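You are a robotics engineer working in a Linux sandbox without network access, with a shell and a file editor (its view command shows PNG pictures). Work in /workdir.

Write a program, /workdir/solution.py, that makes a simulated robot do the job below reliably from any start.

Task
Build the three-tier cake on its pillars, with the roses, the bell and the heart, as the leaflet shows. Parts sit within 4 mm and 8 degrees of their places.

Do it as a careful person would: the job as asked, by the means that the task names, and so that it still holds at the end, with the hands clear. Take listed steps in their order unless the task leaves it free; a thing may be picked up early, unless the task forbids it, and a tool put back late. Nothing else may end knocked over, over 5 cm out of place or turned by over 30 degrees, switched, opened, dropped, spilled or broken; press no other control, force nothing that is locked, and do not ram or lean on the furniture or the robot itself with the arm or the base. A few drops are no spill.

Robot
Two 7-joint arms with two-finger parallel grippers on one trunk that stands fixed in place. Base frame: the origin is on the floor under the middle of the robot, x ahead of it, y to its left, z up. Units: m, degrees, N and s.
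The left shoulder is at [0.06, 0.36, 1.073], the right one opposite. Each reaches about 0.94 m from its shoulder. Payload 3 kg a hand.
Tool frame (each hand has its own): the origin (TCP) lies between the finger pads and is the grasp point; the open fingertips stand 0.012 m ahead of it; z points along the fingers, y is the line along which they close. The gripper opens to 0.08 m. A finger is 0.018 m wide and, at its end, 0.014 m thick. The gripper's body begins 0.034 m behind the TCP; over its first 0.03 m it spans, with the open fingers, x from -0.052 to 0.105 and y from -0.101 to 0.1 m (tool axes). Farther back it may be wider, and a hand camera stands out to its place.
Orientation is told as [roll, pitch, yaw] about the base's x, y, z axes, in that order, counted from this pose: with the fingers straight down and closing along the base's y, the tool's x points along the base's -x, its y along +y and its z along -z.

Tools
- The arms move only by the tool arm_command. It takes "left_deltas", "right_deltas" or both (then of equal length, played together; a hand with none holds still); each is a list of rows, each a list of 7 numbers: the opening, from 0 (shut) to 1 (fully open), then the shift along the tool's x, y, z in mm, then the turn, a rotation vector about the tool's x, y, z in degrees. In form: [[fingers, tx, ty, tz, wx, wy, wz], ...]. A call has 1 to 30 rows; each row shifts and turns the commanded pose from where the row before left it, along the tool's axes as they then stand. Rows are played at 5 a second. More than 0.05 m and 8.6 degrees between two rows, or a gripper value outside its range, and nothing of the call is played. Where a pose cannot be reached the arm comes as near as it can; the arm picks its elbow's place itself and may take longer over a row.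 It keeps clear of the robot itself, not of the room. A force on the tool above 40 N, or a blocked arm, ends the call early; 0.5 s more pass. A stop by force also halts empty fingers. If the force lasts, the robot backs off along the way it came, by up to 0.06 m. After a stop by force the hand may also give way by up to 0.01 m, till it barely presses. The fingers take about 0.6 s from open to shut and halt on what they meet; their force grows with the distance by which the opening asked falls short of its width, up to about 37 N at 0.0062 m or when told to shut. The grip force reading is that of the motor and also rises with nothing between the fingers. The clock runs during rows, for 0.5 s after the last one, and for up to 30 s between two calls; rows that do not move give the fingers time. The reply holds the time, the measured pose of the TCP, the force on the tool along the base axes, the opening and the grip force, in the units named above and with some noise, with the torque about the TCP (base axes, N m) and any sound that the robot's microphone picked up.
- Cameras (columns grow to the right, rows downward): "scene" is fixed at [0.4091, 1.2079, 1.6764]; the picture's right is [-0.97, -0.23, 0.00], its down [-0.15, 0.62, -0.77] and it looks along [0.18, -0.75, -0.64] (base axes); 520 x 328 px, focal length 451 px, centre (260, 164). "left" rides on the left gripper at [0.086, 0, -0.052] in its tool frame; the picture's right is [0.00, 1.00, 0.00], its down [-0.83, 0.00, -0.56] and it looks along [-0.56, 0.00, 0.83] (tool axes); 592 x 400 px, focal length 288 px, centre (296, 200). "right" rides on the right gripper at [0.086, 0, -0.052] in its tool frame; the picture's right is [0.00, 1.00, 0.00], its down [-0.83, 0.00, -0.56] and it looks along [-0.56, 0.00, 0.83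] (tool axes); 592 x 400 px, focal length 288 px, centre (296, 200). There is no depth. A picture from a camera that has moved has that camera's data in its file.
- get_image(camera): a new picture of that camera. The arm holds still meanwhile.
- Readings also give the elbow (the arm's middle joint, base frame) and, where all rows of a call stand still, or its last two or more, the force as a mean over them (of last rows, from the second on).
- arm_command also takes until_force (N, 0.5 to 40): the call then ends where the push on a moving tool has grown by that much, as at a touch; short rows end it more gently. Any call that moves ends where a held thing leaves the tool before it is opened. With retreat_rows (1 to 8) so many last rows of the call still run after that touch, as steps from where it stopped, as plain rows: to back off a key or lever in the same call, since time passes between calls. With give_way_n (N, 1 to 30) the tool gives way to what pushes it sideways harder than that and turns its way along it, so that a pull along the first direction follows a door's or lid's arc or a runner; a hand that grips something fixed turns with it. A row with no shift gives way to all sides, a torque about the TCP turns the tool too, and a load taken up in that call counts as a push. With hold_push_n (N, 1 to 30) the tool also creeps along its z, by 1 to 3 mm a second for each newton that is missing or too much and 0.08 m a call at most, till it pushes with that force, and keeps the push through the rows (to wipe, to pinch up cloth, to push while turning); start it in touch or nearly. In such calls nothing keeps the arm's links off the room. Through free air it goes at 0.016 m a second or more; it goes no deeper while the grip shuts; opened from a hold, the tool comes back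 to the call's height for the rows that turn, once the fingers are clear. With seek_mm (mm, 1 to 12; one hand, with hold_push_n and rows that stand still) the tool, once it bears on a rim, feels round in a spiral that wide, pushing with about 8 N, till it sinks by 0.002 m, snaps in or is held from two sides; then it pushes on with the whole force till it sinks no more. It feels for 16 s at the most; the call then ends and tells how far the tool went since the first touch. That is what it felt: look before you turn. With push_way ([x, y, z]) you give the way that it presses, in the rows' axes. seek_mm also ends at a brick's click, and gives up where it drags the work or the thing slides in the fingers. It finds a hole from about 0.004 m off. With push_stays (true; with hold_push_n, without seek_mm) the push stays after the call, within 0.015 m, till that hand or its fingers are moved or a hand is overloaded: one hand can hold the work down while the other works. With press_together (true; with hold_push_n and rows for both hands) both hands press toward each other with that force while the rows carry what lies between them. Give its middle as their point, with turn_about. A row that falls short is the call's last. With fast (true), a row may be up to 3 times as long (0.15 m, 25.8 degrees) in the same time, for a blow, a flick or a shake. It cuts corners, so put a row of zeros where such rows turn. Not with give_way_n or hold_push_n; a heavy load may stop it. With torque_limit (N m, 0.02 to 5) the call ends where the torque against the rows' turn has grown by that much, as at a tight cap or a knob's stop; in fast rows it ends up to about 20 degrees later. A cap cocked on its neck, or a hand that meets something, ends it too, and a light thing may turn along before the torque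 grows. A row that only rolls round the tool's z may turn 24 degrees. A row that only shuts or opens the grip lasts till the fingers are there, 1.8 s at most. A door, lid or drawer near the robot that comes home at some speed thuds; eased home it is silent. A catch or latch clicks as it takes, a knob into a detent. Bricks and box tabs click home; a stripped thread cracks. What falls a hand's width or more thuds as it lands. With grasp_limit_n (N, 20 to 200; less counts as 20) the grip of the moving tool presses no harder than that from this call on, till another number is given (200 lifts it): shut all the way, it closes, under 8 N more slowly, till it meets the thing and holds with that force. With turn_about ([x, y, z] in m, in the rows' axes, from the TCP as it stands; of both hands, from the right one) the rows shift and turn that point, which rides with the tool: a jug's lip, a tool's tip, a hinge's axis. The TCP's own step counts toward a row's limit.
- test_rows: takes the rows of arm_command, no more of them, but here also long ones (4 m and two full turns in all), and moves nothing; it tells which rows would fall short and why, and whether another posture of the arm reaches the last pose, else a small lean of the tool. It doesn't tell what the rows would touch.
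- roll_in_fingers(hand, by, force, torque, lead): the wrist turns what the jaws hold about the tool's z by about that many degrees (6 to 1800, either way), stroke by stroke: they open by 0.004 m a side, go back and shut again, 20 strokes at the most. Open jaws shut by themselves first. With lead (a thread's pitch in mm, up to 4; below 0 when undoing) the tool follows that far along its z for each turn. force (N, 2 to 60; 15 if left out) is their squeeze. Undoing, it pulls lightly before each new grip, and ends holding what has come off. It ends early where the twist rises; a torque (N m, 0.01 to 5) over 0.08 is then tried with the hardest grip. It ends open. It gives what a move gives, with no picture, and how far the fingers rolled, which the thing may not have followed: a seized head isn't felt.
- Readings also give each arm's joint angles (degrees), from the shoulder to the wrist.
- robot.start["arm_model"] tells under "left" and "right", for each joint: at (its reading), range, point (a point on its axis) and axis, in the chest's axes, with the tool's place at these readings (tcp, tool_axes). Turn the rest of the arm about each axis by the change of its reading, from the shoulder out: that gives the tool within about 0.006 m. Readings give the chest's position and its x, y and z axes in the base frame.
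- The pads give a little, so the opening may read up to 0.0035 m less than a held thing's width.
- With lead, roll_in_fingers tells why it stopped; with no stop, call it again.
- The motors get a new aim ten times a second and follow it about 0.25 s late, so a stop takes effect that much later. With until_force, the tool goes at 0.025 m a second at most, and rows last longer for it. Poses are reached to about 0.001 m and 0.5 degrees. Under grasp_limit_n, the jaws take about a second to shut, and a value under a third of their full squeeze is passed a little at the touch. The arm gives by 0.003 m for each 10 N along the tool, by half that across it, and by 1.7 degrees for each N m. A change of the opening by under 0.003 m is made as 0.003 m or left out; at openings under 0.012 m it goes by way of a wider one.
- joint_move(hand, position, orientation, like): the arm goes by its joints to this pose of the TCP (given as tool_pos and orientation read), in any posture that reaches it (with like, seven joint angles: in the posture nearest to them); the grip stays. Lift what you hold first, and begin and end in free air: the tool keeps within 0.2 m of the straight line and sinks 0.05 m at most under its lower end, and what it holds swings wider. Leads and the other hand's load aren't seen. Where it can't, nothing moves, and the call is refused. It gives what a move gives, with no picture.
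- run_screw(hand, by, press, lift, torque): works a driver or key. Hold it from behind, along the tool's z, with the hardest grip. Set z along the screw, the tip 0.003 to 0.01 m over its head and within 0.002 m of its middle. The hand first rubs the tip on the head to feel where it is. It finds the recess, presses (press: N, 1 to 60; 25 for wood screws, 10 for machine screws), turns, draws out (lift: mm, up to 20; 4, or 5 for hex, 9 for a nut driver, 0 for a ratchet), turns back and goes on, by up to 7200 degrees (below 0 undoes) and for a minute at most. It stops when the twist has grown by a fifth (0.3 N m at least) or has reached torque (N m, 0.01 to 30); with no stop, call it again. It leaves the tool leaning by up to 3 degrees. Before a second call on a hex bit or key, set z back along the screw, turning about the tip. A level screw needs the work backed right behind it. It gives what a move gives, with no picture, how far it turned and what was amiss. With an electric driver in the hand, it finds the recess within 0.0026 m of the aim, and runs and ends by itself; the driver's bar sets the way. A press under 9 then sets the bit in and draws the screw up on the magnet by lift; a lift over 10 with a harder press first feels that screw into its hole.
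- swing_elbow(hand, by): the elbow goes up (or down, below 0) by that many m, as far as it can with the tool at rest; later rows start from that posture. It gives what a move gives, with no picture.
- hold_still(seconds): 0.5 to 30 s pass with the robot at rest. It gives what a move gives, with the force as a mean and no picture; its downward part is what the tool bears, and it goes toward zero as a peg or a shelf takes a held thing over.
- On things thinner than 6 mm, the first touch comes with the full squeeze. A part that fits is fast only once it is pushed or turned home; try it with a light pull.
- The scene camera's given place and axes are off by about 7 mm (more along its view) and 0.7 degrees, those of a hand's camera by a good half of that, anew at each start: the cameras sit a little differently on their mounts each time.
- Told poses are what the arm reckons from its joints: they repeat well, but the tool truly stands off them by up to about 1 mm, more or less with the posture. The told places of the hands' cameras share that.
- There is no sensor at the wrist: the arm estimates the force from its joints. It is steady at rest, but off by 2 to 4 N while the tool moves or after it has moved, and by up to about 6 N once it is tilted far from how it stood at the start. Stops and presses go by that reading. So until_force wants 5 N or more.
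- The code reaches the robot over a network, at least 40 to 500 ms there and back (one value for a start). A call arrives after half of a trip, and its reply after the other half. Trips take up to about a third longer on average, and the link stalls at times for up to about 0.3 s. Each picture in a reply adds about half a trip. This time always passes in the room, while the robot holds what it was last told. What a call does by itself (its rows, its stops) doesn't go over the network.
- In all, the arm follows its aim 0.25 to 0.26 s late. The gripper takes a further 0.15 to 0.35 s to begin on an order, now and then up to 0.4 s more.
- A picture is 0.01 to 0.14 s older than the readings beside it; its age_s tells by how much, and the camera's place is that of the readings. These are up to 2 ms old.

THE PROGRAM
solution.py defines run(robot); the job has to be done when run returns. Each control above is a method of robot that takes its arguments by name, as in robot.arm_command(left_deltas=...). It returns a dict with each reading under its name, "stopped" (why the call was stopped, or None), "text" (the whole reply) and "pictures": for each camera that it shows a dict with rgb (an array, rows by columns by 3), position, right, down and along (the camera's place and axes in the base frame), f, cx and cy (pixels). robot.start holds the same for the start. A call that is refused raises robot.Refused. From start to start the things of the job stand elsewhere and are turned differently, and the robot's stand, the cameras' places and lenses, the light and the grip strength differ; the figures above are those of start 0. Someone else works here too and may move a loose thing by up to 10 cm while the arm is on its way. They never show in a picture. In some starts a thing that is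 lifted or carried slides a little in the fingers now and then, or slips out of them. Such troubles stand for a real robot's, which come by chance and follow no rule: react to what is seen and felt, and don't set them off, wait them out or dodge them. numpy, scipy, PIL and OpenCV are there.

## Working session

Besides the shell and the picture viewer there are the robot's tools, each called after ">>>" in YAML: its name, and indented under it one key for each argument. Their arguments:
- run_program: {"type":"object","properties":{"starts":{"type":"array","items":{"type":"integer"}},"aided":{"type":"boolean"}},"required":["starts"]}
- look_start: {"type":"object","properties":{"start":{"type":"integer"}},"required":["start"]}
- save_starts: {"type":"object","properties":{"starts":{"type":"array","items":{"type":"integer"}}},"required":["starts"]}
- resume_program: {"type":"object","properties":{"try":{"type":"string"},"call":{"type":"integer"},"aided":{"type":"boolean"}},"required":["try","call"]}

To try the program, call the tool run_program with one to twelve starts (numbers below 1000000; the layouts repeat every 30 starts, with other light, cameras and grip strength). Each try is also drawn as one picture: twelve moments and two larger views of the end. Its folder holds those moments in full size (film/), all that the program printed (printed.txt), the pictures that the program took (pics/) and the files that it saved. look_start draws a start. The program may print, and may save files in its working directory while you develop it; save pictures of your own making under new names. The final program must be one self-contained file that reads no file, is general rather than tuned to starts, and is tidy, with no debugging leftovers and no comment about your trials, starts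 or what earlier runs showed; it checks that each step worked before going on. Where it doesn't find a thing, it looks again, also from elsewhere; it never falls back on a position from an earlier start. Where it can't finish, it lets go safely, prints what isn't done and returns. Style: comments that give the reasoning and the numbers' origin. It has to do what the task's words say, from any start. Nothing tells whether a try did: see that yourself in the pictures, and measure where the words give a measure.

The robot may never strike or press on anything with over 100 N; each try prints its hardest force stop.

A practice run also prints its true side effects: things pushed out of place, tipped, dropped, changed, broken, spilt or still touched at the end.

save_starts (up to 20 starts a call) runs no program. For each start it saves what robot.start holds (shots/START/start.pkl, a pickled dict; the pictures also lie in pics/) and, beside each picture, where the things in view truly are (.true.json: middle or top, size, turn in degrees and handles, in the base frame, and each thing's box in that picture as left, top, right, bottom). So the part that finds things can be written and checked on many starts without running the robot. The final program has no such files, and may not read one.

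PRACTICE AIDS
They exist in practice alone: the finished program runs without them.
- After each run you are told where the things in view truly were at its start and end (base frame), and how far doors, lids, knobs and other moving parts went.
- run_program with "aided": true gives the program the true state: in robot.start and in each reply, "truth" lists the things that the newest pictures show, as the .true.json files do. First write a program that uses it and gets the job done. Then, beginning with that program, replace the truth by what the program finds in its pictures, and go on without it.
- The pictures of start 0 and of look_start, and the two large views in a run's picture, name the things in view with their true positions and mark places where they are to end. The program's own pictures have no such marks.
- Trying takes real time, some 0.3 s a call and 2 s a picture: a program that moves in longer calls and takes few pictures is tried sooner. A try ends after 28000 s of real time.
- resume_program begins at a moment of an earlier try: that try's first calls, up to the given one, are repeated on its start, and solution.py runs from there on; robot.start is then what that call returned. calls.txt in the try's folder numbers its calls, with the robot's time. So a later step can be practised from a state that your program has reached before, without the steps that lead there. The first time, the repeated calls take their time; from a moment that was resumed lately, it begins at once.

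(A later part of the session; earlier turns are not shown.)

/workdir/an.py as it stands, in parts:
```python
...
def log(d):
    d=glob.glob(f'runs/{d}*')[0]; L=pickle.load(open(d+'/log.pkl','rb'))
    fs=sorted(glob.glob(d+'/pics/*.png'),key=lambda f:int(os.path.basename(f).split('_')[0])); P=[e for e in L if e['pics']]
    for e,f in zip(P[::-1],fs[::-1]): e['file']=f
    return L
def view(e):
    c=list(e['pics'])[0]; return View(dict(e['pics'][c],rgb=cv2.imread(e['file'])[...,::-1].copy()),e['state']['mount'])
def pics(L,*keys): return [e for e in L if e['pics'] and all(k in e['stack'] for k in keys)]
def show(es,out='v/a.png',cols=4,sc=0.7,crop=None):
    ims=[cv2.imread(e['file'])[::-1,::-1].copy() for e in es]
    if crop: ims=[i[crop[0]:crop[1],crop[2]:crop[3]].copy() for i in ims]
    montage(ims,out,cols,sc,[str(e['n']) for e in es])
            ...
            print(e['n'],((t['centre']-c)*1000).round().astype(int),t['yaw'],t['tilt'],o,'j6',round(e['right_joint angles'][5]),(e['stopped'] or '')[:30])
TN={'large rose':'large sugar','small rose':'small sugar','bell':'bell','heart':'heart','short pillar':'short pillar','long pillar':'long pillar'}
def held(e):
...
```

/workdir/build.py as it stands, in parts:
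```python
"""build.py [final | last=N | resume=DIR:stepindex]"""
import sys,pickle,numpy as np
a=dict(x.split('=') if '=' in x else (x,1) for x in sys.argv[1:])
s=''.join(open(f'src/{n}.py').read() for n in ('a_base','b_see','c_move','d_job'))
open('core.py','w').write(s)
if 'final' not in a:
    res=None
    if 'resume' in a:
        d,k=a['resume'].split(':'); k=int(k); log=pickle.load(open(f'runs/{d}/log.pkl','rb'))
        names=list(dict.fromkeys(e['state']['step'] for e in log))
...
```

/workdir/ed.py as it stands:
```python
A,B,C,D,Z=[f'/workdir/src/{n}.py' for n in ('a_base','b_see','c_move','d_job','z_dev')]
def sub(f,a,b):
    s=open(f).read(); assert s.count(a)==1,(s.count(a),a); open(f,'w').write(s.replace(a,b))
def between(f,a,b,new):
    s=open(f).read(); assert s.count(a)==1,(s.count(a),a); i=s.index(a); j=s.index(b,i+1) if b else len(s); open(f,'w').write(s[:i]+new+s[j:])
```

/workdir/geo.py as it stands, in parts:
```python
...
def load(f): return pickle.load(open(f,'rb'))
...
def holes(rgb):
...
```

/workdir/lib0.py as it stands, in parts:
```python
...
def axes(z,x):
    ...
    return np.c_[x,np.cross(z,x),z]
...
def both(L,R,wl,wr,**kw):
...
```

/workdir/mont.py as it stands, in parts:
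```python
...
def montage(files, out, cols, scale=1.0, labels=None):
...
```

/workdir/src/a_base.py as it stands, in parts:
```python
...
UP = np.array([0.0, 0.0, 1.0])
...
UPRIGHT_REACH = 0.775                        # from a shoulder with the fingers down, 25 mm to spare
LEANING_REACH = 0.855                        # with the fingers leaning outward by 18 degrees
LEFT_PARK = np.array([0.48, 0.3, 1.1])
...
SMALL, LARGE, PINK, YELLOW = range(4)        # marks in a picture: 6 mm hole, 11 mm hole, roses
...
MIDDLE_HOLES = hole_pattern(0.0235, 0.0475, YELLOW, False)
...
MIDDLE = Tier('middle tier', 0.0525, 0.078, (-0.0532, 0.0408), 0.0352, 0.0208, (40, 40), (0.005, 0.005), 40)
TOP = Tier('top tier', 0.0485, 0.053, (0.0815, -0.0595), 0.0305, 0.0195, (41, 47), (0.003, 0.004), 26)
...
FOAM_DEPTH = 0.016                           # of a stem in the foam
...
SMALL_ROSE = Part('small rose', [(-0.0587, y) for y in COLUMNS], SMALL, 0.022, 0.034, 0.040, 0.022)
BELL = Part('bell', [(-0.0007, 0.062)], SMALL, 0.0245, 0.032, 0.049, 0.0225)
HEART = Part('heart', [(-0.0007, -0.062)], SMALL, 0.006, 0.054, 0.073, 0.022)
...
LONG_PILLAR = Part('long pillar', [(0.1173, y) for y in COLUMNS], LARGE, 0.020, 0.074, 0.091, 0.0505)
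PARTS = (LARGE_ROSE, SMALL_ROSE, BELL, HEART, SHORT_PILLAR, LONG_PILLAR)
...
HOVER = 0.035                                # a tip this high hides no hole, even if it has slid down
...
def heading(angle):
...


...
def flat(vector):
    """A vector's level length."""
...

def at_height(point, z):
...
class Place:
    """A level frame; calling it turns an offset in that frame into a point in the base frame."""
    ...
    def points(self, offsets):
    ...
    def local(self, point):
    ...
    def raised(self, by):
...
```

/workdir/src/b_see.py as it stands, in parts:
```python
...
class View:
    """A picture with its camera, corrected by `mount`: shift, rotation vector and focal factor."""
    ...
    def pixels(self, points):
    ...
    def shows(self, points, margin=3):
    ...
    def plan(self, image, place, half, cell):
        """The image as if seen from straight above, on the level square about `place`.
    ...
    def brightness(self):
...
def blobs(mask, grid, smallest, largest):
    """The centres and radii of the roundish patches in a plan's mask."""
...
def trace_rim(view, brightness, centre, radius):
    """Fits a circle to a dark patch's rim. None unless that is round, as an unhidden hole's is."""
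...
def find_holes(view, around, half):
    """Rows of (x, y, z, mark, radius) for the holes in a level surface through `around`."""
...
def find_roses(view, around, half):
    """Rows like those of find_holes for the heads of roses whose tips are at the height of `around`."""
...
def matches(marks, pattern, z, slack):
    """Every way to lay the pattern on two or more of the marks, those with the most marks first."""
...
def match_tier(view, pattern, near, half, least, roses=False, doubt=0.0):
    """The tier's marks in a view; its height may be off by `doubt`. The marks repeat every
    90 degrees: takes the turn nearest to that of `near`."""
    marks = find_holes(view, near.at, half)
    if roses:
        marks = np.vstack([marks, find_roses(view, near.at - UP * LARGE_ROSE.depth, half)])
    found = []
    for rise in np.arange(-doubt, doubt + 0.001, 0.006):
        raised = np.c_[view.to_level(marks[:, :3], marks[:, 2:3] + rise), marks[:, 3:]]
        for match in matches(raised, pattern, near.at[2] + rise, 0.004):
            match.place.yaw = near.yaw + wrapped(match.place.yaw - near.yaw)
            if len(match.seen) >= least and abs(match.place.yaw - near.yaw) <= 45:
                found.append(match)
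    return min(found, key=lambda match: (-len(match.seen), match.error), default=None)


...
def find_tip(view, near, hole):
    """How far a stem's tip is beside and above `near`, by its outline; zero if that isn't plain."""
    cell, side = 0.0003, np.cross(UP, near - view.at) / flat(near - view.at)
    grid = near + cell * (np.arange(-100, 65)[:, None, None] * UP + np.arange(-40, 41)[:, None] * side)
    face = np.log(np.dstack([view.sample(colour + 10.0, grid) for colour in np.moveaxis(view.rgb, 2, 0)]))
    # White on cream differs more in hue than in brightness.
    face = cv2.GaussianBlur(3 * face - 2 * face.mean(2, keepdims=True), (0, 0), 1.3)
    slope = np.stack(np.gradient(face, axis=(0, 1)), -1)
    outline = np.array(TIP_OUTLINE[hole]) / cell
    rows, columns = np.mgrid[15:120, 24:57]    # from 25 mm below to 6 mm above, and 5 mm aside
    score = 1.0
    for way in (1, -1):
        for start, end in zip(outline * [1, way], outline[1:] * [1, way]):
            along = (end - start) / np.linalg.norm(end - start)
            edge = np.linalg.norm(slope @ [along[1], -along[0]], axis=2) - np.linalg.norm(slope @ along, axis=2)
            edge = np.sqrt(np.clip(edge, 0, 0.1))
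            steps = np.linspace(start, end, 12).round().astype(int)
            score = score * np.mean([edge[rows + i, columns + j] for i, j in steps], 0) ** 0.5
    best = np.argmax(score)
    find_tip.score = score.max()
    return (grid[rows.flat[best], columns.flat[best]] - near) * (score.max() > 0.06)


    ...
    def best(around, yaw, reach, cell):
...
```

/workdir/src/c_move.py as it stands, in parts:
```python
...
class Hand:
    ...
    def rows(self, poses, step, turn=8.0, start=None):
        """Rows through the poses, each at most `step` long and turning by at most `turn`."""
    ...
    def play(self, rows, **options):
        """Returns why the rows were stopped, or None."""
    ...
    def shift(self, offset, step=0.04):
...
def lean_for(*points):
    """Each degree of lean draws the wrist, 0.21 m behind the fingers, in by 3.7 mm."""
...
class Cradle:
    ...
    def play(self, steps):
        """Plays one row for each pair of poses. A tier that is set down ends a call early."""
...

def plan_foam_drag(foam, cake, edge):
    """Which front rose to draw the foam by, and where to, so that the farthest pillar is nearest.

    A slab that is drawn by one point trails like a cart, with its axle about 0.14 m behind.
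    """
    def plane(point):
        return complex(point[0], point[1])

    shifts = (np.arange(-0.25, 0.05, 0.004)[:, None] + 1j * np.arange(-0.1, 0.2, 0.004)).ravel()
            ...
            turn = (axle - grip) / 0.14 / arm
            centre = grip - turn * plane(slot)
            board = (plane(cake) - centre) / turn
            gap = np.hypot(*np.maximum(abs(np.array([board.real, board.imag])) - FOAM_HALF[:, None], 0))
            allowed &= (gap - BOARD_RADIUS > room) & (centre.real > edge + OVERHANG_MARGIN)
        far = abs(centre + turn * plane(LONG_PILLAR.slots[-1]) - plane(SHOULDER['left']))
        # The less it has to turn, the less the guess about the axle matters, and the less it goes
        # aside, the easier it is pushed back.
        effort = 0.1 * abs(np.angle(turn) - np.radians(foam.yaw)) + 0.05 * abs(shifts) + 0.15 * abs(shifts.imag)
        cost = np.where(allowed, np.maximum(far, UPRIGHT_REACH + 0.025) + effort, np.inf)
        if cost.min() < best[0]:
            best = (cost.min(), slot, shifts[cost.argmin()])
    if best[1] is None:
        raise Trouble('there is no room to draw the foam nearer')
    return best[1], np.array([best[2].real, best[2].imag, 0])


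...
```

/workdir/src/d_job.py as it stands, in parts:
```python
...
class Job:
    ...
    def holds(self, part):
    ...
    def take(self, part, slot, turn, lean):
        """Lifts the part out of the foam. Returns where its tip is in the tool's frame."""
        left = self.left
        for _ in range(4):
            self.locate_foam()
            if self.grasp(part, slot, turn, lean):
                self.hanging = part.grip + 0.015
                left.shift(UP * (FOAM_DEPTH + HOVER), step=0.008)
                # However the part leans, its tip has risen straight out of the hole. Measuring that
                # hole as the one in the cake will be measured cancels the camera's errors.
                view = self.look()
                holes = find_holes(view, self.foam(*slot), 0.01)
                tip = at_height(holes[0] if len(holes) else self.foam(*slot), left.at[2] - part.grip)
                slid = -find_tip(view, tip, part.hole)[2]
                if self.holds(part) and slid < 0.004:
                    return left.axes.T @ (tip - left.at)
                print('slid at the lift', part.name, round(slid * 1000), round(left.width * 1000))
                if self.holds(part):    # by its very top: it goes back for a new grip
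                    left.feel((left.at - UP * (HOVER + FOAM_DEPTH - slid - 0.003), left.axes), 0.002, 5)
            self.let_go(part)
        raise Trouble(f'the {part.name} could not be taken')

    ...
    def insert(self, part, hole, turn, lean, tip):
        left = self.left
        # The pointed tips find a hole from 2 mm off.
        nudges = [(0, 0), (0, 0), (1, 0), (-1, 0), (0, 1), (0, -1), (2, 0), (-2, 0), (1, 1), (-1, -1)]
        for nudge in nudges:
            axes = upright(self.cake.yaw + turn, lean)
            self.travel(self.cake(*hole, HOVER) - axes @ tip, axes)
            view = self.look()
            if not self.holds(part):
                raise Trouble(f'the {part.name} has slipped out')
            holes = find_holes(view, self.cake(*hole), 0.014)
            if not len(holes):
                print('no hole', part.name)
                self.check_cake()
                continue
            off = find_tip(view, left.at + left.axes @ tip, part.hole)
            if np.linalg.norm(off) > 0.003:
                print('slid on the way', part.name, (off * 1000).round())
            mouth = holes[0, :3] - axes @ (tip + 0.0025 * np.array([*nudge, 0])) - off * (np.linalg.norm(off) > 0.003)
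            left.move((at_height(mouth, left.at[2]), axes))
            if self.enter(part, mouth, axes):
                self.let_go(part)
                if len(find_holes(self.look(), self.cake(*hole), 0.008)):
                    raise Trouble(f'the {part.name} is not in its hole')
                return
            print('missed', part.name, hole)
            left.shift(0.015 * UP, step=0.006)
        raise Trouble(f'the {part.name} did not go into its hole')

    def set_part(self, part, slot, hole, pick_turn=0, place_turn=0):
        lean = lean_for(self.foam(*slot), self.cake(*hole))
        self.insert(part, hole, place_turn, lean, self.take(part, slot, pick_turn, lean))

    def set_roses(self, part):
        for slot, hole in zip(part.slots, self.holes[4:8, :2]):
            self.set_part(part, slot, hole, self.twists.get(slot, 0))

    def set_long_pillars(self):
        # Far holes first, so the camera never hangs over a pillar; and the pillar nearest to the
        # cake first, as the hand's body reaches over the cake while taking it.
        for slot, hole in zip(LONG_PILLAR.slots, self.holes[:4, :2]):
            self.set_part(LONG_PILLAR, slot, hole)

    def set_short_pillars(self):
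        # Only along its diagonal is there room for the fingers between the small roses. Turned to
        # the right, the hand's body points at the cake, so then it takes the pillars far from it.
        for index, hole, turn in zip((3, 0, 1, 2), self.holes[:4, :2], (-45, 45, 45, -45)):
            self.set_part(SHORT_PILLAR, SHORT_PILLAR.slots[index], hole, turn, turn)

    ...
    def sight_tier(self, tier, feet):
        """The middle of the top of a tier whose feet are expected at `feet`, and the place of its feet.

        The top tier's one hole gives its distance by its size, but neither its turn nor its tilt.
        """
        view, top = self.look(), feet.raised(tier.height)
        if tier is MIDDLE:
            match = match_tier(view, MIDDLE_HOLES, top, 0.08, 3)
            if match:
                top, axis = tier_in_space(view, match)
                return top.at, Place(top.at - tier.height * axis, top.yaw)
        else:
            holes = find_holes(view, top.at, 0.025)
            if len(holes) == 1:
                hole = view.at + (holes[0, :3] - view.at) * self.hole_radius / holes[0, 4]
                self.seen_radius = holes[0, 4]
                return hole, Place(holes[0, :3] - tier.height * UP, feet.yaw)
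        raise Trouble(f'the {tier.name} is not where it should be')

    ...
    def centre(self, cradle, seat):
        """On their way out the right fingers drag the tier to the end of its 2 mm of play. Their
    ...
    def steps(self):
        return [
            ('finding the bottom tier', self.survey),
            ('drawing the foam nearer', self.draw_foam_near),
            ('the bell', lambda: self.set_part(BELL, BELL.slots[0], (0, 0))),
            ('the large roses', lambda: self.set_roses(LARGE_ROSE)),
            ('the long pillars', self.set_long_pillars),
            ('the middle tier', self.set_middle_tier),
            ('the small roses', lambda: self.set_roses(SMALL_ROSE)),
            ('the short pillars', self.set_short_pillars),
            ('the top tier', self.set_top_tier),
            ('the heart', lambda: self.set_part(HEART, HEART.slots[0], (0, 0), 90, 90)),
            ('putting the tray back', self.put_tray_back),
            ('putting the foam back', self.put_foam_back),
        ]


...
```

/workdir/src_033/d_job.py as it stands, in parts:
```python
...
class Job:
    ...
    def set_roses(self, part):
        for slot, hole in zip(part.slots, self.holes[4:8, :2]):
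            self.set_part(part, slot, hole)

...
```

View /workdir/runs/036_start35/film.png

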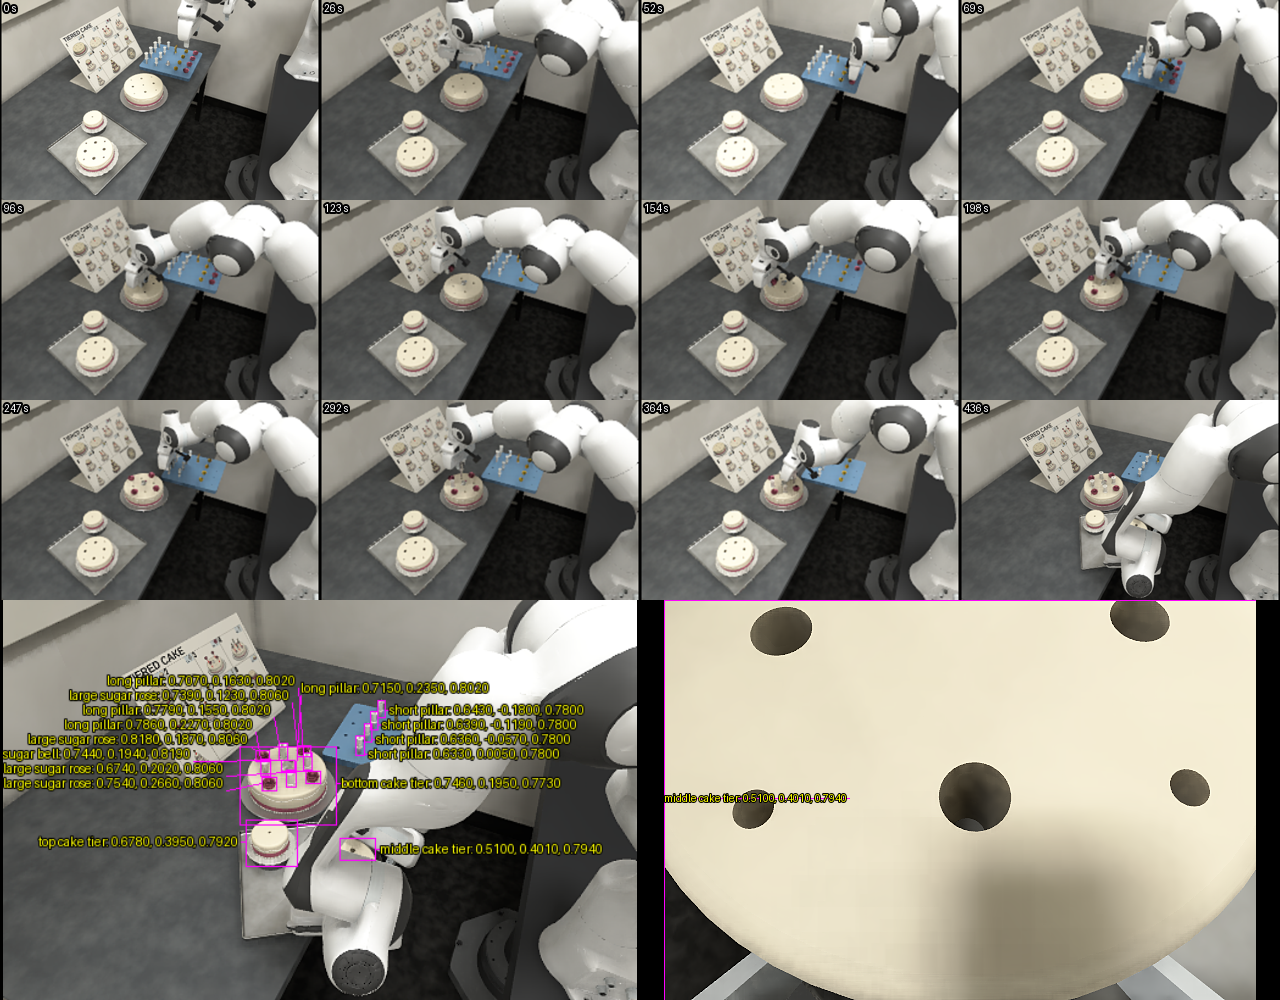

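```bash
cd /workdir && cat > t25.py <<'E'
from an import *
ims=[];lab=[]
for s in (31,32,34,35,36,37,38,39,41,43,45,47):
    L=log(f'036_start{s}'); o=f'{s}'
    for e in pics(L):
        if e['stack'][1] not in('take','insert') or e['loc']['part']!='bell': continue
        part=BELL; v=view(e); p,R,w=e['hand']
        if w>part.width+0.004: continue
        if e['stack'][1]=='take':
            foam=Place(*e['state']['foam']); h=find_holes(v,foam(*e['loc']['slot']),0.014)
            loc=R.T@(at_height(h[0] if len(h) else foam(*e['loc']['slot']),p[2]-part.grip)-p); o+=f' w{w*1000:.1f} loc{(loc*1000).round(1)} n{len(h)}'
        d=find_tip(v,p+R@loc,part.hole); o+=f' | {(d*1000).round(1)} {find_tip.score:.2f}'
        if s in (34,35,36,43):
            u=v.pixels(p+R@loc); im=cv2.imread(e['file']); x0,y0=int(u[0])-45,int(u[1])-40
            c=cv2.resize(im[y0:y0+150,x0:x0+90],None,fx=3,fy=3,interpolation=cv2.INTER_CUBIC)
            cv2.circle(c,tuple(((u-[x0,y0]+0.5)*3).round().astype(int).tolist()),2,(0,0,255),-1); ims.append(c[::-1,::-1].copy()); lab.append(f"{s} {e['n']}")
    print(o)
montage(ims,'v/a.png',5,1,lab)
L=log('036_start35'); e=pics(L)[-1]; print(e['stack'],e['cradle'][0]); v=view(e); h=e['cradle'][0]
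top=Place(h[0],h[1]).raised(MIDDLE.height+0.002); H=find_holes(v,top.at,0.08); print(H); print([(len(m.seen),m.place.at,m.place.yaw) for m in matches(H,MIDDLE_HOLES,top.at[2],0.004)][:5])
E
python3 t25.py
```

```text
31 w24.5 loc[ 0.4 -0.1 32. ] n1 | [-0.2  0.9  0.3] 0.10 | [ 0.  0. -0.] 0.04
32 w24.5 loc[-1.  -0.9 32. ] n1 | [ 0.   0.  -0.3] 0.10 | [ 0.  0. -0.] 0.05
34 w24.4 loc[-0.6  0.3 32. ] n1 | [ 0.   0.  -0.3] 0.09 | [ 0.1 -0.6 -0.6] 0.07
35 w24.3 loc[-0.6  0.  32. ] n1 | [ 0.   0.  -0.3] 0.10 | [ 0.  0. -0.] 0.04 | [0. 0. 0.] 0.04
36 w24.3 loc[-0.4 -1.7 32. ] n1 | [0.  1.8 0.9] 0.10 | [0.2 1.2 0.6] 0.06
37 w24.4 loc[ 0.3 -0.2 32. ] n1 | [-0.   0.3 -0.3] 0.09 | [ 0.  0. -0.] 0.04
38 w24.4 loc[-0.9  0.1 32. ] n1 | [-0.   0.3 -0.3] 0.10 | [ 0.  0. -0.] 0.04
39 w24.6 loc[-0.7 -0.3 32. ] n1 | [ 0.   0.3 -0.6] 0.10 | [ 0. -0. -0.] 0.06
41 w24.6 loc[-1.  -1.7 32. ] n1 | [-0.   0.9 -0.9] 0.09 | [-0.1  1.2 -0.9] 0.06
43 w24.4 loc[-0.2 -0.3 32. ] n1 | [-0.  -0.6 -0.3] 0.10 | [-0. -0. -0.] 0.05 | [-0. -0. -0.] 0.04
45 w24.5 loc[-0.2 -0.5 32. ] n1 | [ 0.   0.3 -0.3] 0.10 | [ 0.  0. -0.] 0.04
47 w24.3 loc[-1.2  0.5 32. ] n1 | [-0.   0.3 -0.9] 0.09 | [ 0.  0. -0.] 0.04
['look', 'sight_tier', 'take_up', 'set_tier', 'set_middle_tier', 'g'] (array([0.5099, 0.4004, 0.7662]), 34.288026023171255, (40, 40), array([0.005, 0.005]), (0, 0), 0)
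[[0.4829 0.4396 0.8207 0.     0.0031]
 [0.5163 0.4329 0.8207 1.     0.0056]]
[(2, array([0.5229, 0.4655, 0.8207]), -146.91517433396544), (2, array([0.5099, 0.4003, 0.8207]), 124.29100805479564), (2, array([0.5099, 0.4003, 0.8207]), 34.29100805479563), (2, array([0.5099, 0.4003, 0.8207]), -145.70899194520436), (2, array([0.5099, 0.4003, 0.8207]), -55.70899194520436)]
```

View /workdir/v/a.png

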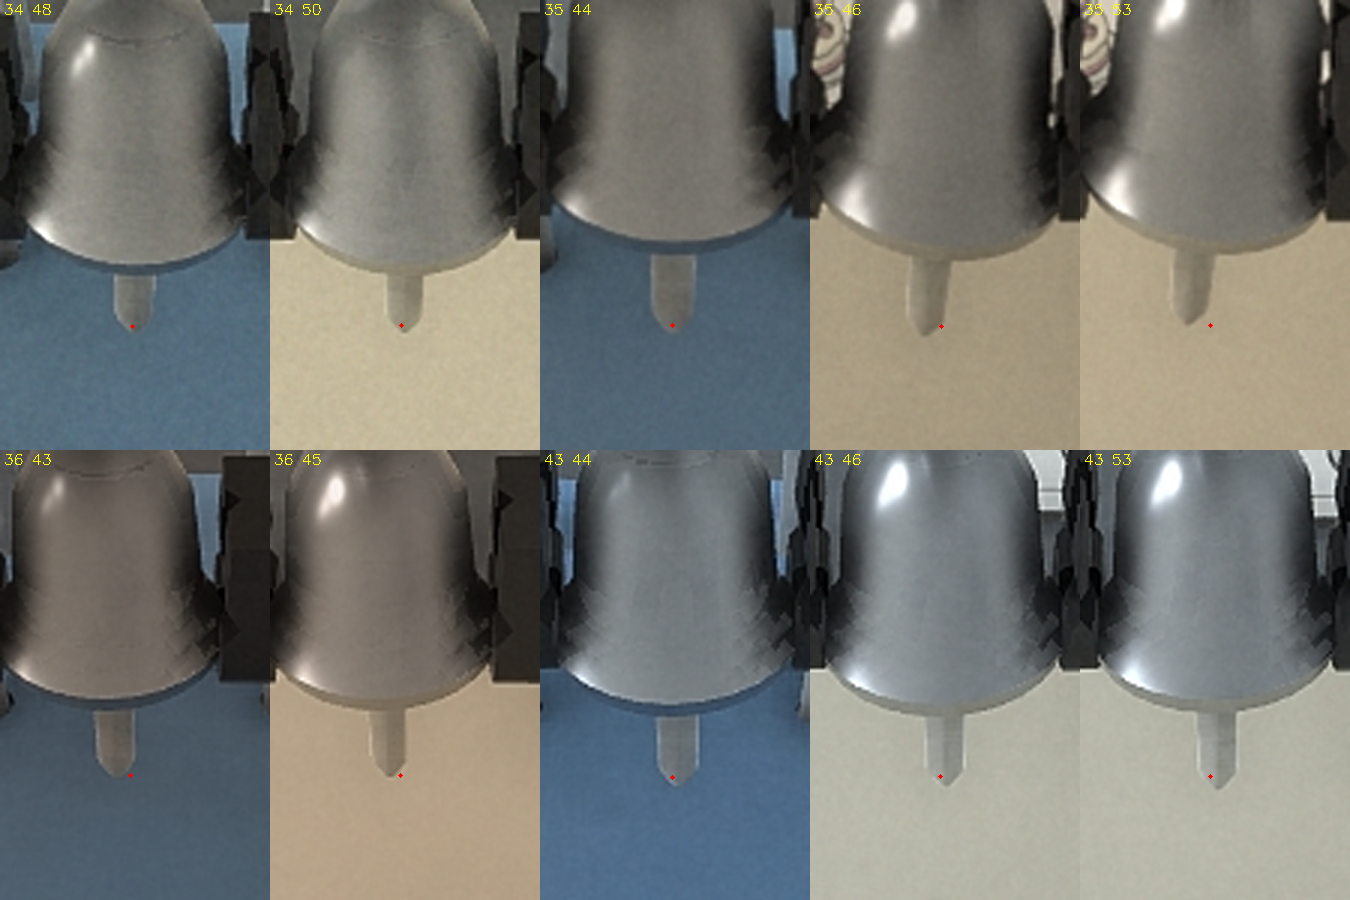

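```bash
cd /workdir && sed -i 's/    return (grid\[rows.flat\[best\], columns.flat\[best\]\] - near) \* (score.max() > 0.06)/    find_tip.raw = grid[rows.flat[best], columns.flat[best]] - near\n&/' src/b_see.py && python3 build.py && cat > t26.py <<'E'
from an import *
res=[]
for s in (31,32,34,35,36,37,38,39,41,43,45,47):
    L=log(f'036_start{s}')
    for e in pics(L):
        if e['stack'][1] not in('take','insert'): continue
        part=[q for q in PARTS if q.name==e['loc']['part']][0]; v=view(e); p,R,w=e['hand']
        if w>part.width+0.004: continue
        k=e['stack'][1]=='insert'
        if not k:
            foam=Place(*e['state']['foam']); h=find_holes(v,foam(*e['loc']['slot']),0.01)
            loc=R.T@(at_height(h[0] if len(h) else foam(*e['loc']['slot']),p[2]-part.grip)-p)
        find_tip(v,p+R@loc,part.hole); d=find_tip.raw; x=np.array([d@R[:,1],d[2]])*1000
        if not k: x0=x
        nxt=[f for f in L[e['n']:e['n']+6] if f['stack'][0]=='enter']
        res.append((s,e['n'],PARTS.index(part),k,*x,find_tip.score,*(x-x0),bool(k and nxt and nxt[0]['stopped'])))
r=np.array(res); np.save('tip.npy',r)
for i,part in enumerate(PARTS):
    for k in (0,1):
        q=r[(r[:,2]==i)&(r[:,3]==k)]; print(part.name,k,len(q),'med',np.median(q[:,4:6],0).round(1),'p90',np.percentile(abs(q[:,4:6]),90,axis=0).round(1),'score',np.percentile(q[:,6],[0,10,50]).round(3),'dlt p90',np.percentile(abs(q[:,7:9]),90,axis=0).round(1))
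print(r[(r[:,2]<4)&(r[:,3]==1)&((abs(r[:,4])>1.3)|(abs(r[:,5])>2)|(r[:,9]>0))].round(3))
print(r[(r[:,2]>=4)&(r[:,9]>0)].round(3))
L=log('036_start35'); e=pics(L)[-1]; v=view(e); h=e['cradle'][0]; top=Place(h[0],h[1]).raised(MIDDLE.height+0.002)
b=v.brightness(); plan,grid=v.plan(b,Place(top.at,0),0.08,0.0006); g=cv2.morphologyEx(cv2.GaussianBlur(plan,(0,0),1),cv2.MORPH_CLOSE,np.ones((29,29)))
for c,rad in blobs((plan<0.7*g)&(g>45),grid,0.0015,0.008): print(c,rad,trace_rim(v,b,c,rad),v.pixels(c))
E
python3 t26.py
```

```text
large rose 0 48 med [0.3 0. ] p90 [0.9 0.9] score [0.091 0.095 0.098] dlt p90 [0. 0.]
large rose 1 48 med [ 0.  -0.6] p90 [0.9 1.5] score [0.031 0.043 0.065] dlt p90 [0.6 1. ]
small rose 0 39 med [0.3 0. ] p90 [0.9 0.9] score [0.093 0.095 0.097] dlt p90 [0. 0.]
small rose 1 39 med [ 0.  -0.3] p90 [0.6 1.5] score [0.031 0.045 0.066] dlt p90 [0.6 1.2]
bell 0 12 med [ 0.3 -0.3] p90 [0.9 0.9] score [0.088 0.091 0.098] dlt p90 [0. 0.]
bell 1 14 med [ 0.2 -0.9] p90 [1.6 1.2] score [0.035 0.037 0.045] dlt p90 [1.4 1.2]
heart 0 7 med [0.3 0. ] p90 [0.9 0.2] score [0.082 0.085 0.09 ] dlt p90 [0. 0.]
heart 1 7 med [ 0.  -0.3] p90 [0.9 0.6] score [0.071 0.072 0.085] dlt p90 [0.7 0.6]
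short pillar 0 34 med [-0.  0.] p90 [0.9 0.9] score [0.076 0.087 0.097] dlt p90 [0. 0.]
short pillar 1 34 med [0. 0.] p90 [1.2 1.4] score [0.087 0.095 0.099] dlt p90 [0.6 0.9]
long pillar 0 47 med [ 0.  -0.6] p90 [0.7 1.8] score [0.073 0.084 0.091] dlt p90 [0. 0.]
long pillar 1 47 med [0.3 0. ] p90 [1.5 5.3] score [0.016 0.024 0.032] dlt p90 [1.2 5.6]
[[ 35.     46.      2.      1.      1.799  -0.9     0.042   1.798  -0.6     1.   ]
 [ 35.     53.      2.      1.      2.098   0.9     0.043   2.098   1.2     0.   ]
 [ 36.     45.      2.      1.      1.2     0.6     0.064  -0.606  -0.3     1.   ]
 [ 36.    275.      1.      1.     -0.6    -0.3     0.1    -0.899  -0.6     1.   ]
 [ 36.    481.      3.      1.      0.902  -0.6     0.092   0.002  -0.6     1.   ]
 [ 38.     66.      0.      1.      0.901   0.3     0.1    -0.297  -0.3     1.   ]
 [ 38.    274.      1.      1.     -0.018  -2.1     0.1    -0.318  -2.1     0.   ]
 [ 38.    311.      1.      1.     -1.501  -0.6     0.052  -0.603  -0.3     0.   ]
 [ 41.     48.      2.      1.      1.2    -0.9     0.063   0.3     0.      1.   ]
 [ 43.     46.      2.      1.     -0.6    -0.9     0.048   0.001  -0.6     1.   ]
 [ 43.    126.      0.      1.      1.8    -0.3     0.058   1.2     0.      1.   ]
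 [ 45.    270.      1.      1.     -0.896  -1.2     0.1    -0.294  -0.6     1.   ]
 [ 45.    290.      1.      1.     -0.9    -0.3     0.083  -0.602   0.      1.   ]
 [ 45.    475.      3.      1.     -0.299   0.3     0.071  -0.599   0.3     1.   ]
 [ 47.     66.      0.      1.     -0.305  -3.      0.1    -0.303  -2.7     0.   ]]
[[ 34.    141.      5.      1.     -0.598   0.      0.033   0.294   0.9     1.   ]
 [ 35.    144.      5.      1.     -0.9    -0.6     0.024  -0.006   0.3     1.   ]
 [ 36.    155.      5.      1.     -0.596   1.8     0.042  -0.595   1.5     1.   ]
 [ 36.    193.      5.      1.      0.602  -1.5     0.048   0.605  -0.6     1.   ]
 [ 36.    348.      4.      1.     -1.497   0.3     0.1    -0.596  -0.6     1.   ]
 [ 38.    138.      5.      1.      0.002  -0.9     0.027   0.003  -0.6     1.   ]
 [ 38.    196.      5.      1.      0.599   0.3     0.048   0.295  -0.6     1.   ]
 [ 39.    189.      5.      1.     -0.008   1.5     0.056   0.288   0.9     1.   ]
 [ 45.    171.      5.      1.     -0.297  -1.5     0.032   0.006  -0.6     1.   ]]
[0.4771 0.4062 0.8207] 0.005500197413084952 None [543.2081  98.9993]
[0.4829 0.4397 0.8207] 0.0030653723819701207 (array([0.4829, 0.4396, 0.8207]), np.float64(0.003080815472578919)) [403.7753 336.2547]
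[0.5163 0.4329 0.8207] 0.005562348509133832 (array([0.5163, 0.4329, 0.8207]), np.float64(0.005615926898678095)) [163.9122 146.1504]
```

```bash
cd /workdir && cat > t27.py <<'E'
from an import *
import json,core,inspect
lay=pickle.load(open('lay.pkl','rb'))
src=inspect.getsource(plan_foam_drag)
F=[]
for i in range(30):
    R_={}
    for f in glob.glob(f'shots/{i}/pics/*.true.json'):
        for t in json.load(open(f))['things']:
            if 'large sugar' in t['name']: R_[tuple(t['centre'])]=t['yaw']
    P=np.array(list(R_)); yaw=list(R_.values())[0]+90
    assert len(P)==4
    F.append(Place(at_height(P.mean(0)+0.116*heading(yaw),0.76),yaw))
pickle.dump([(f.at,f.yaw) for f in F],open('foams.pkl','wb'))
for lim in (0.8,0.83,0.845):
    g=dict(vars(core)); exec(src.replace('UPRIGHT_REACH + 0.025',str(lim)).replace('slot, shifts[cost.argmin()])','slot, shifts[cost.argmin()]); ex=(far[cost.argmin()],centre[cost.argmin()],np.angle(turn[cost.argmin()],deg=True))').replace('return best[1], np.array([best[2].real, best[2].imag, 0])','return ex'),g)
    o=[]
    for i,f in enumerate(F):
        far,c,t=g['plan_foam_drag'](f,lay[i]['C'][0],0.514); d=f.local(np.array([c.real,c.imag,0.76]))
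        o.append(f'{i}:{far*1000:.0f}/{d[0]*1000:.0f},{d[1]*1000:.0f}/{t-f.yaw:.0f}')
    print(lim,' '.join(o))
E
python3 t27.py
```

```text
0.8 0:844/-118,33/-1 1:848/-138,37/-0 2:811/-137,36/1 3:828/-129,35/-0 4:813/-131,36/-1 5:834/-156,43/-1 6:821/-136,38/-1 7:839/-124,33/0 8:806/-119,99/-2 9:832/-141,39/-1 10:838/-158,43/-0 11:801/-121,97/-0 12:800/-145,39/0 13:839/-126,37/-2 14:799/-146,38/0 15:803/-135,110/-1 16:840/-152,39/1 17:834/-128,35/-0 18:813/-110,93/-2 19:822/-140,38/-0 20:801/-103,86/-2 21:828/-143,37/1 22:824/-144,39/-0 23:824/-136,37/-0 24:831/-127,32/1 25:801/-124,64/-17 26:836/-151,38/1 27:813/-155,41/0 28:828/-132,36/-1 29:826/-114,30/0
0.83 0:844/-118,33/-1 1:848/-138,37/-0 2:829/-117,31/0 3:828/-129,35/-0 4:830/-114,30/0 5:834/-156,43/-1 6:827/-131,35/-0 7:839/-124,33/0 8:834/-131,36/-1 9:832/-141,39/-1 10:838/-158,43/-0 11:829/-100,79/1 12:830/-113,30/0 13:839/-126,37/-2 14:830/-114,30/0 15:829/-116,93/0 16:840/-152,39/1 17:834/-128,35/-0 18:829/-100,80/-0 19:830/-131,35/-0 20:828/-111,30/-0 21:830/-139,38/-0 22:829/-140,36/1 23:828/-132,34/0 24:831/-127,32/1 25:830/-111,42/-7 26:836/-151,38/1 27:828/-139,37/-0 28:829/-132,34/0 29:829/-111,30/-0
0.845 0:845/-117,31/0 1:848/-138,37/-0 2:844/-101,27/0 3:840/-117,32/-0 4:845/-98,26/0 5:842/-148,40/-0 6:838/-119,32/-0 7:842/-120,32/-0 8:839/-127,34/0 9:845/-128,34/0 10:843/-154,41/0 11:843/-121,31/1 12:842/-101,27/0 13:845/-121,32/0 14:845/-98,26/0 15:841/-141,38/-0 16:843/-148,38/1 17:842/-120,31/0 18:845/-123,32/1 19:842/-119,32/-0 20:840/-98,26/0 21:844/-123,33/-0 22:839/-128,35/-0 23:838/-120,32/-0 24:845/-111,29/1 25:845/-100,32/-4 26:844/-140,38/-0 27:840/-127,34/0 28:839/-120,32/-0 29:841/-98,26/0
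```

```bash
cd /workdir && python3 - <<'E'
from an import *
L=log('036_start35'); es=pics(L,'set_tier')[-3:]; L2=log('036_start36'); es+=pics(L2,'take_up')[:2]+[e for e in pics(L2,'set_tier') if e['stack'][1]=='set_tier'][-1:]
show(es,cols=3,sc=0.7)
print([e['stack'][:3] for e in es])
for e in L[-7:]: print(e['n'],e['stack'][:2],e.get('left_force'),e.get('right_force'),e.get('left_orientation'))
print(L[-1]['state']['mount'])
E
```

```text
[['look', 'set_tier', 'set_middle_tier'], ['look', 'sight_tier', 'take_up'], ['look', 'sight_tier', 'take_up'], ['look', 'sight_tier', 'take_up'], ['look', 'sight_tier', 'take_up'], ['look', 'set_tier', 'set_top_tier']]
226 ['look', 'set_tier'] None None None
227 ['go', 'take_up'] [-1.5, -1.0, -1.8] [0.4, 0.1, -0.1] [-0.1, 50.0, 116.2]
228 ['go', 'take_up'] [-1.6, -1.1, -1.3] [0.1, 0.2, 0.4] [-0.1, 50.0, 116.1]
229 ['look', 'sight_tier'] None None None
230 ['go', 'take_up'] [-0.9, -0.4, 0.0] [0.5, 0.0, 1.9] [-0.1, 50.0, 116.1]
231 ['go', 'take_up'] [-0.9, 1.4, -0.8] [0.2, 0.9, 1.3] [-0.1, 49.9, 116.3]
232 ['look', 'sight_tier'] None None None
[-0.004  -0.002   0.0105 -0.0015 -0.0064 -0.0036  0.0014]
```

View /workdir/v/a.png

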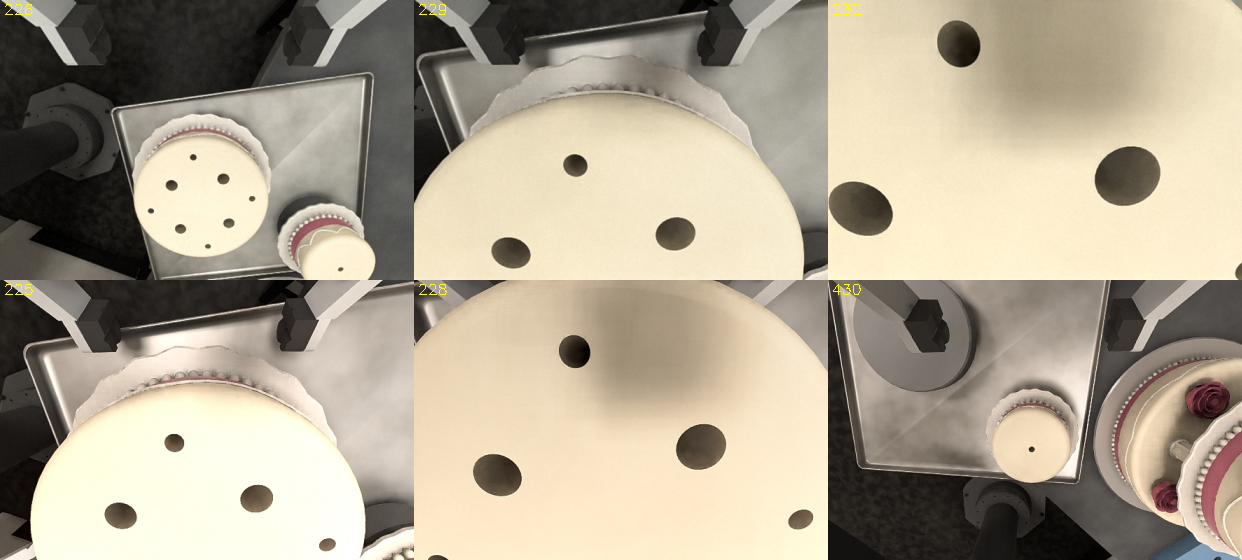

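```bash
cd /workdir && python3 - <<'E'
from an import *
M=[]
for d in sorted(glob.glob('runs/03[36]_start*')):
    L=pickle.load(open(d+'/log.pkl','rb')); m=L[-1]['state']['mount']
    if m.any(): M.append(np.r_[m[:3]*1000,np.degrees(m[3:6])])
M=np.array(M); print(M.std(0),abs(M).max(0),len(M))
L=log('036_start36'); rng=np.random.default_rng(0)
for e in pics(L,'sight_tier'):
    h=e['cradle'][0]; tier=TOP if e['loc']['tier'].startswith('top') else MIDDLE
    v=view(e); H=find_holes(v,Place(h[0],h[1]).raised(tier.height-(0.009 if 'set_down' in e['stack'] and h[4][0]<0 else 0)).at,0.08)
    if tier is TOP: P=H[np.argsort(np.linalg.norm(H[:,:2]-h[0][:2],axis=1))[:1],:3]; r=np.array([0.003])
    else: P=Place(h[0],h[1]).raised(tier.height).points(MIDDLE_HOLES[:8]); r=np.array([0.0055]*4+[0.003]*4)
    cnt=[]
    for k in range(400):
        w=View(v.picture,np.r_[rng.normal(size=3)*[0.0035,0.0035,0.006],rng.normal(size=3)*0.007,0])
        cnt.append(np.all([w.shows(P+r[:,None]*heading(a)) for a in range(0,360,45)],0).sum())
    print(e['n'],tier.name,e['stack'][2],np.bincount(cnt), v.pixels(P)[0].round() if tier is TOP else '',round(np.linalg.norm(P[0]-v.at)*1000) if tier is TOP else '')
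E
```

```text
[2.3398 2.1996 5.2192 0.3114 0.2793 0.2499] [ 4.032   4.6978 10.4989  0.6756  0.7573  0.5831] 23
225 middle tier take_up [  0   0  14 145 216  25]  
228 middle tier take_up [  0   0   3 175 156  66]  
230 middle tier take_up [  0   0   7 166 150  77]  
234 middle tier take_up [  1   1   8 144 162  83   1]  
238 middle tier set_tier [  0   1   2 155 136 106]  
240 middle tier set_down [  0   0   7 159 154  80]  
242 middle tier set_down [  0   1   4 167 151  76   1]  
245 middle tier set_down [  7  20  50 278  42   3]  
247 middle tier set_down [  0  79 127 181  13]  
250 middle tier centre [  0   0   0   0   0   0   0   0 400]  
252 middle tier centre [  0   0   0   0   0   0   0   0 400]  
254 middle tier centre [  0   0   0   0   0   0   0   0 400]  
433 top tier take_up [  0 400] [311. 120.] 74
436 top tier take_up [  0 400] [317. 194.] 50
438 top tier take_up [  0 400] [316. 199.] 49
442 top tier take_up [  0 400] [307. 172.] 61
446 top tier set_tier [  0 400] [305. 175.] 59
448 top tier set_down [  0 400] [306. 175.] 60
450 top tier set_down [  0 400] [306. 175.] 60
453 top tier set_down [  0 400] [299. 182.] 58
455 top tier set_down [  0 400] [310. 149.] 63
458 top tier centre [  0 400] [305. 234.] 152
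```

```bash
cd /workdir && python3 - <<'E'
from an import *
for d in sorted(glob.glob('runs/03[36]_start*')):
    L=log(d[5:]+'/'); m=L[-1]['state']['mount']; o=''
    for e in pics(L,'sight_tier'):
        if e['loc']['tier'].startswith('top') or 'centre' in e['stack']: continue
        h=e['cradle'][0]; v=view(e); z=MIDDLE.height-(0.008 if 'set_down' in e['stack'] and h[4][0]<0 else 0)
        o+=f" {len(find_holes(v,Place(h[0],h[1]).raised(z).at,0.08))}"+('d' if 'set_down' in e['stack'] else '')
    if o: print(d[5:],(m[:3]*1000).round(),o, 'cam above top %.0f'%((v.at[2]-h[0][2]-z)*1000))
E
```

```text
Traceback (most recent call last):
  File "<stdin>", line 3, in <module>
  File "/workdir/an.py", line 6, in log
    d=glob.glob(f'runs/{d}*')[0]; L=pickle.load(open(d+'/log.pkl','rb'))
                                                ~~~~^^^^^^^^^^^^^^^^^^^
FileNotFoundError: [Errno 2] No such file or directory: 'runs/033_start0/film/log.pkl'
```

```bash
cd /workdir && sed -i "s#d=glob.glob(f'runs/{d}\*')\[0\];#d=sorted(glob.glob(f'runs/{d}*'),key=len)[0];#" an.py && python3 - <<'E'
from an import *
for d in sorted(glob.glob('runs/03[36]_start*')):
    L=log(d[5:]); m=L[-1]['state']['mount']; o=''
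    for e in pics(L,'sight_tier'):
        if e['loc']['tier'].startswith('top') or 'centre' in e['stack']: continue
        h=e['cradle'][0]; v=view(e); z=MIDDLE.height-(0.008 if 'set_down' in e['stack'] and h[4][0]<0 else 0)
        o+=f" {len(find_holes(v,Place(h[0],h[1]).raised(z).at,0.08))}"+('d' if 'set_down' in e['stack'] else '')
    if o: print(d[5:],(m[:3]*1000).round(),o, 'cam above top %.0f'%((v.at[2]-h[0][2]-z)*1000))
E
```

```text
033_start0 [-2. -4. -5.]  4 5 5 5 5 5d 5d 5d 4d cam above top 47
033_start10 [-2. -3. -2.]  4 4 5 5 5 5d 5d 4d 4d cam above top 45
033_start12 [-2. -0. -5.]  4 4 4 5 5 5d 4d 4d cam above top 47
033_start14 [ 3.  5. -8.]  3 4 4 4 4 4d 4d 4d 3d cam above top 49
033_start16 [-2. -3. -5.]  4 4 4 5 4 4d 4d 4d 4d cam above top 47
033_start17 [ 1. -0. -2.]  3 4 4 4 4 4d 4d 4d 4d 3d cam above top 44
033_start19 [-0.  4.  2.]  3 3 4 4 4 4d 3d 3d cam above top 38
033_start25 [-1.  3. -3.]  3 4 4 4 4 4d 4d 3d cam above top 44
033_start3 [ 0.  0. -1.]  4 4 4 4 4 4d 4d 4d cam above top 43
036_start32 [ 4. -2.  4.]  3 3 3 3 3 3d 3d 3d 3d cam above top 38
036_start34 [-4.  2.  3.]  3 4 4 4 4 4d 4d 4d 3d cam above top 38
036_start35 [-4. -2. 10.]  3 2 cam above top 34
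036_start36 [-3. -1.  0.]  4 4 4 4 4 4d 4d 4d 4d cam above top 41
036_start37 [ 2.  2. -4.]  3 4 4 4 4 4d 4d 4d 4d 4d cam above top 45
036_start38 [-2.  0.  2.]  3 4 4 4 4 4d 4d 3d 3d cam above top 39
036_start39 [-0. -1.  9.]  3 3 3 3 3 3d 3d 3d 3d cam above top 34
036_start41 [0. 1. 1.]  3 3 4 4 4 4d 4d 3d 3d cam above top 40
036_start43 [2. 0. 8.]  3 3 3 3 3 3d 3d 3d 3d 3d cam above top 34
036_start45 [-2.  1.  4.]  3 3 4 4 3 3d 3d 3d 3d cam above top 37
036_start47 [ 4. -1.  5.]  3 3 3 3 3 3d 3d 3d cam above top 37
```

```bash
cd /workdir && cat > e2.py <<'E'
from ed import *
sub(B,"    return min(found, key=lambda match: (-len(match.seen), match.error), default=None)",
"""    # Two marks fit in more than one way; then the nearest place is the right one.
    return min(found, key=lambda match: (-len(match.seen), match.error + 0.01 * flat(match.place.at - near.at)),
               default=None)""")
sub(D,"match_tier(view, MIDDLE_HOLES, top, 0.08, 3)","match_tier(view, MIDDLE_HOLES, top, 0.08, 2)")
sub(B,"    find_tip.raw = grid[rows.flat[best], columns.flat[best]] - near\n    return (grid[rows.flat[best], columns.flat[best]] - near) * (score.max() > 0.06)",
"""    find_tip.raw = grid[rows.flat[best], columns.flat[best]] - near
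    # A thin stem is plain even when faint; a white pillar is easily mistaken for its own shadow.
    return (grid[rows.flat[best], columns.flat[best]] - near) * (score.max() > (0.028 if hole == SMALL else 0.06))""")
sub(A,"SMALL, 0.0245, 0.032, 0.049, 0.0225)","SMALL, 0.0195, 0.0415, 0.049, 0.0225)")
sub(A,"LEANING_REACH = 0.855 ","LEANING_REACH = 0.86  ")
sub(C," + 0.15 * abs(shifts.imag)"," + 0.3 * abs(shifts.imag)")
sub(C,"np.maximum(far, UPRIGHT_REACH + 0.025)","np.maximum(far, LEANING_REACH - 0.025)")
sub(D,"""                left.shift(UP * (FOAM_DEPTH + HOVER), step=0.008)
""","""                left.play(left.rows([(left.at + UP * (FOAM_DEPTH + HOVER), left.axes)], 0.008))
""")
sub(D,"""                slid = -find_tip(view, tip, part.hole)[2]
                if self.holds(part) and slid < 0.004:
                    return left.axes.T @ (tip - left.at)
""","""                off = find_tip(view, tip, part.hole)
                slid = -off[2]
                if self.holds(part) and slid < 0.004:
                    return left.axes.T @ (tip + off - left.at)
""")
sub(D,"""            mouth = holes[0, :3] - axes @ (tip + 0.0025 * np.array([*nudge, 0])) - off * (np.linalg.norm(off) > 0.003)
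""","""            mouth = holes[0, :3] - axes @ (tip + 0.002 * np.array([*nudge, 0])) - off
""")
sub(D,"""        # The pointed tips find a hole from 2 mm off.
        nudges = [(0, 0), (0, 0), (1, 0), (-1, 0), (0, 1), (0, -1), (2, 0), (-2, 0), (1, 1), (-1, -1)]
""","""        # The pointed tips find a hole from 1.5 mm off. One camera can't tell a tip that is further
        # ahead from one that is higher, so after a miss the hole is felt for in that direction first.
        nudges = [(0, 0), (0, 0), (1, 0), (-1, 0), (2, 0), (-2, 0), (0, 1), (0, -1), (3, 0), (-3, 0)]
""")
between(D,"    def set_long_pillars(","    def set_short_pillars",'''    def set_long_pillars(self):
        # Far holes first, so the camera never hangs over a pillar; and the pillar nearest to the
        # cake first, as the hand's body reaches over the cake while taking it. For the farthest
        # pillars the hand turns, so that it leans straight away from the shoulder.
        for slot, hole, turn in zip(LONG_PILLAR.slots, self.holes[:4, :2], (0, 0, -30, -30)):
            self.set_part(LONG_PILLAR, slot, hole, turn)

''')
between(D,"    def set_part(","    def set_roses",'''    def set_part(self, part, slot, hole, turn=0):
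        """Takes a part from its slot to its hole. The hand is turned by `turn` against both."""
        lean = lean_for(self.foam(*slot), self.cake(*hole))
        self.insert(part, hole, turn, lean, self.take(part, slot, turn + self.twists.get(slot, 0), lean))

''')
sub(D,"self.set_part(part, slot, hole, self.twists.get(slot, 0))","self.set_part(part, slot, hole)")
sub(D,"hole, turn, turn)","hole, turn)")
sub(D,"(0, 0), 90, 90)","(0, 0), 90)")
E
python3 e2.py && python3 build.py last=3 && sed -i 's/for lim in (0.8,0.83,0.845):/for lim in (0,):/' t27.py && python3 t27.py && cat > t28.py <<'E'
from an import *
o=[]
for s in (31,32,34,35,36,37,38,39,41,43,45,47):
    L=log(f'036_start{s}')
    for e in pics(L):
        if e['stack'][1]!='insert' or 'rose' not in e['loc']['part']: continue
        part=[q for q in PARTS if q.name==e['loc']['part']][0]; v=view(e); p,R,w=e['hand']
        if w<part.width+0.004: continue
        c=Place(*e['state']['cake'])(*e['loc']['hole']); r=find_roses(v,c-UP*part.depth,0.03)
        o.append((s,e['n'],len(r),*(((r[0,:2]-c[:2])*1000) if len(r) else (0,0))))
o=np.array(o); print(len(o),(o[:,2]==1).sum(),o[:,3:].mean(0),o[:,3:].std(0),abs(o[:,3:]).max(0)); print(o[o[:,2]!=1])
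E
python3 t28.py
```

```text
0 0:845/-117,31/0 1:848/-138,37/-0 2:833/-113,30/0 3:834/-124,32/0 4:833/-111,30/-0 5:835/-156,41/0 6:835/-123,32/0 7:839/-124,33/0 8:836/-130,34/0 9:833/-140,37/0 10:838/-158,43/-0 11:837/-129,32/1 12:834/-110,30/-0 13:839/-126,37/-2 14:833/-111,30/-0 15:841/-141,38/-0 16:840/-152,39/1 17:834/-128,35/-0 18:844/-124,34/-0 19:835/-127,33/1 20:833/-106,27/1 21:834/-135,35/0 22:832/-136,36/0 23:835/-124,33/0 24:834/-123,33/-0 25:838/-106,37/-6 26:836/-151,38/1 27:833/-134,35/1 28:836/-124,33/0 29:834/-106,27/1
87 87 [ 1.607  -0.0675] [0.6419 0.6822] [3.2935 2.2407]
[]
```

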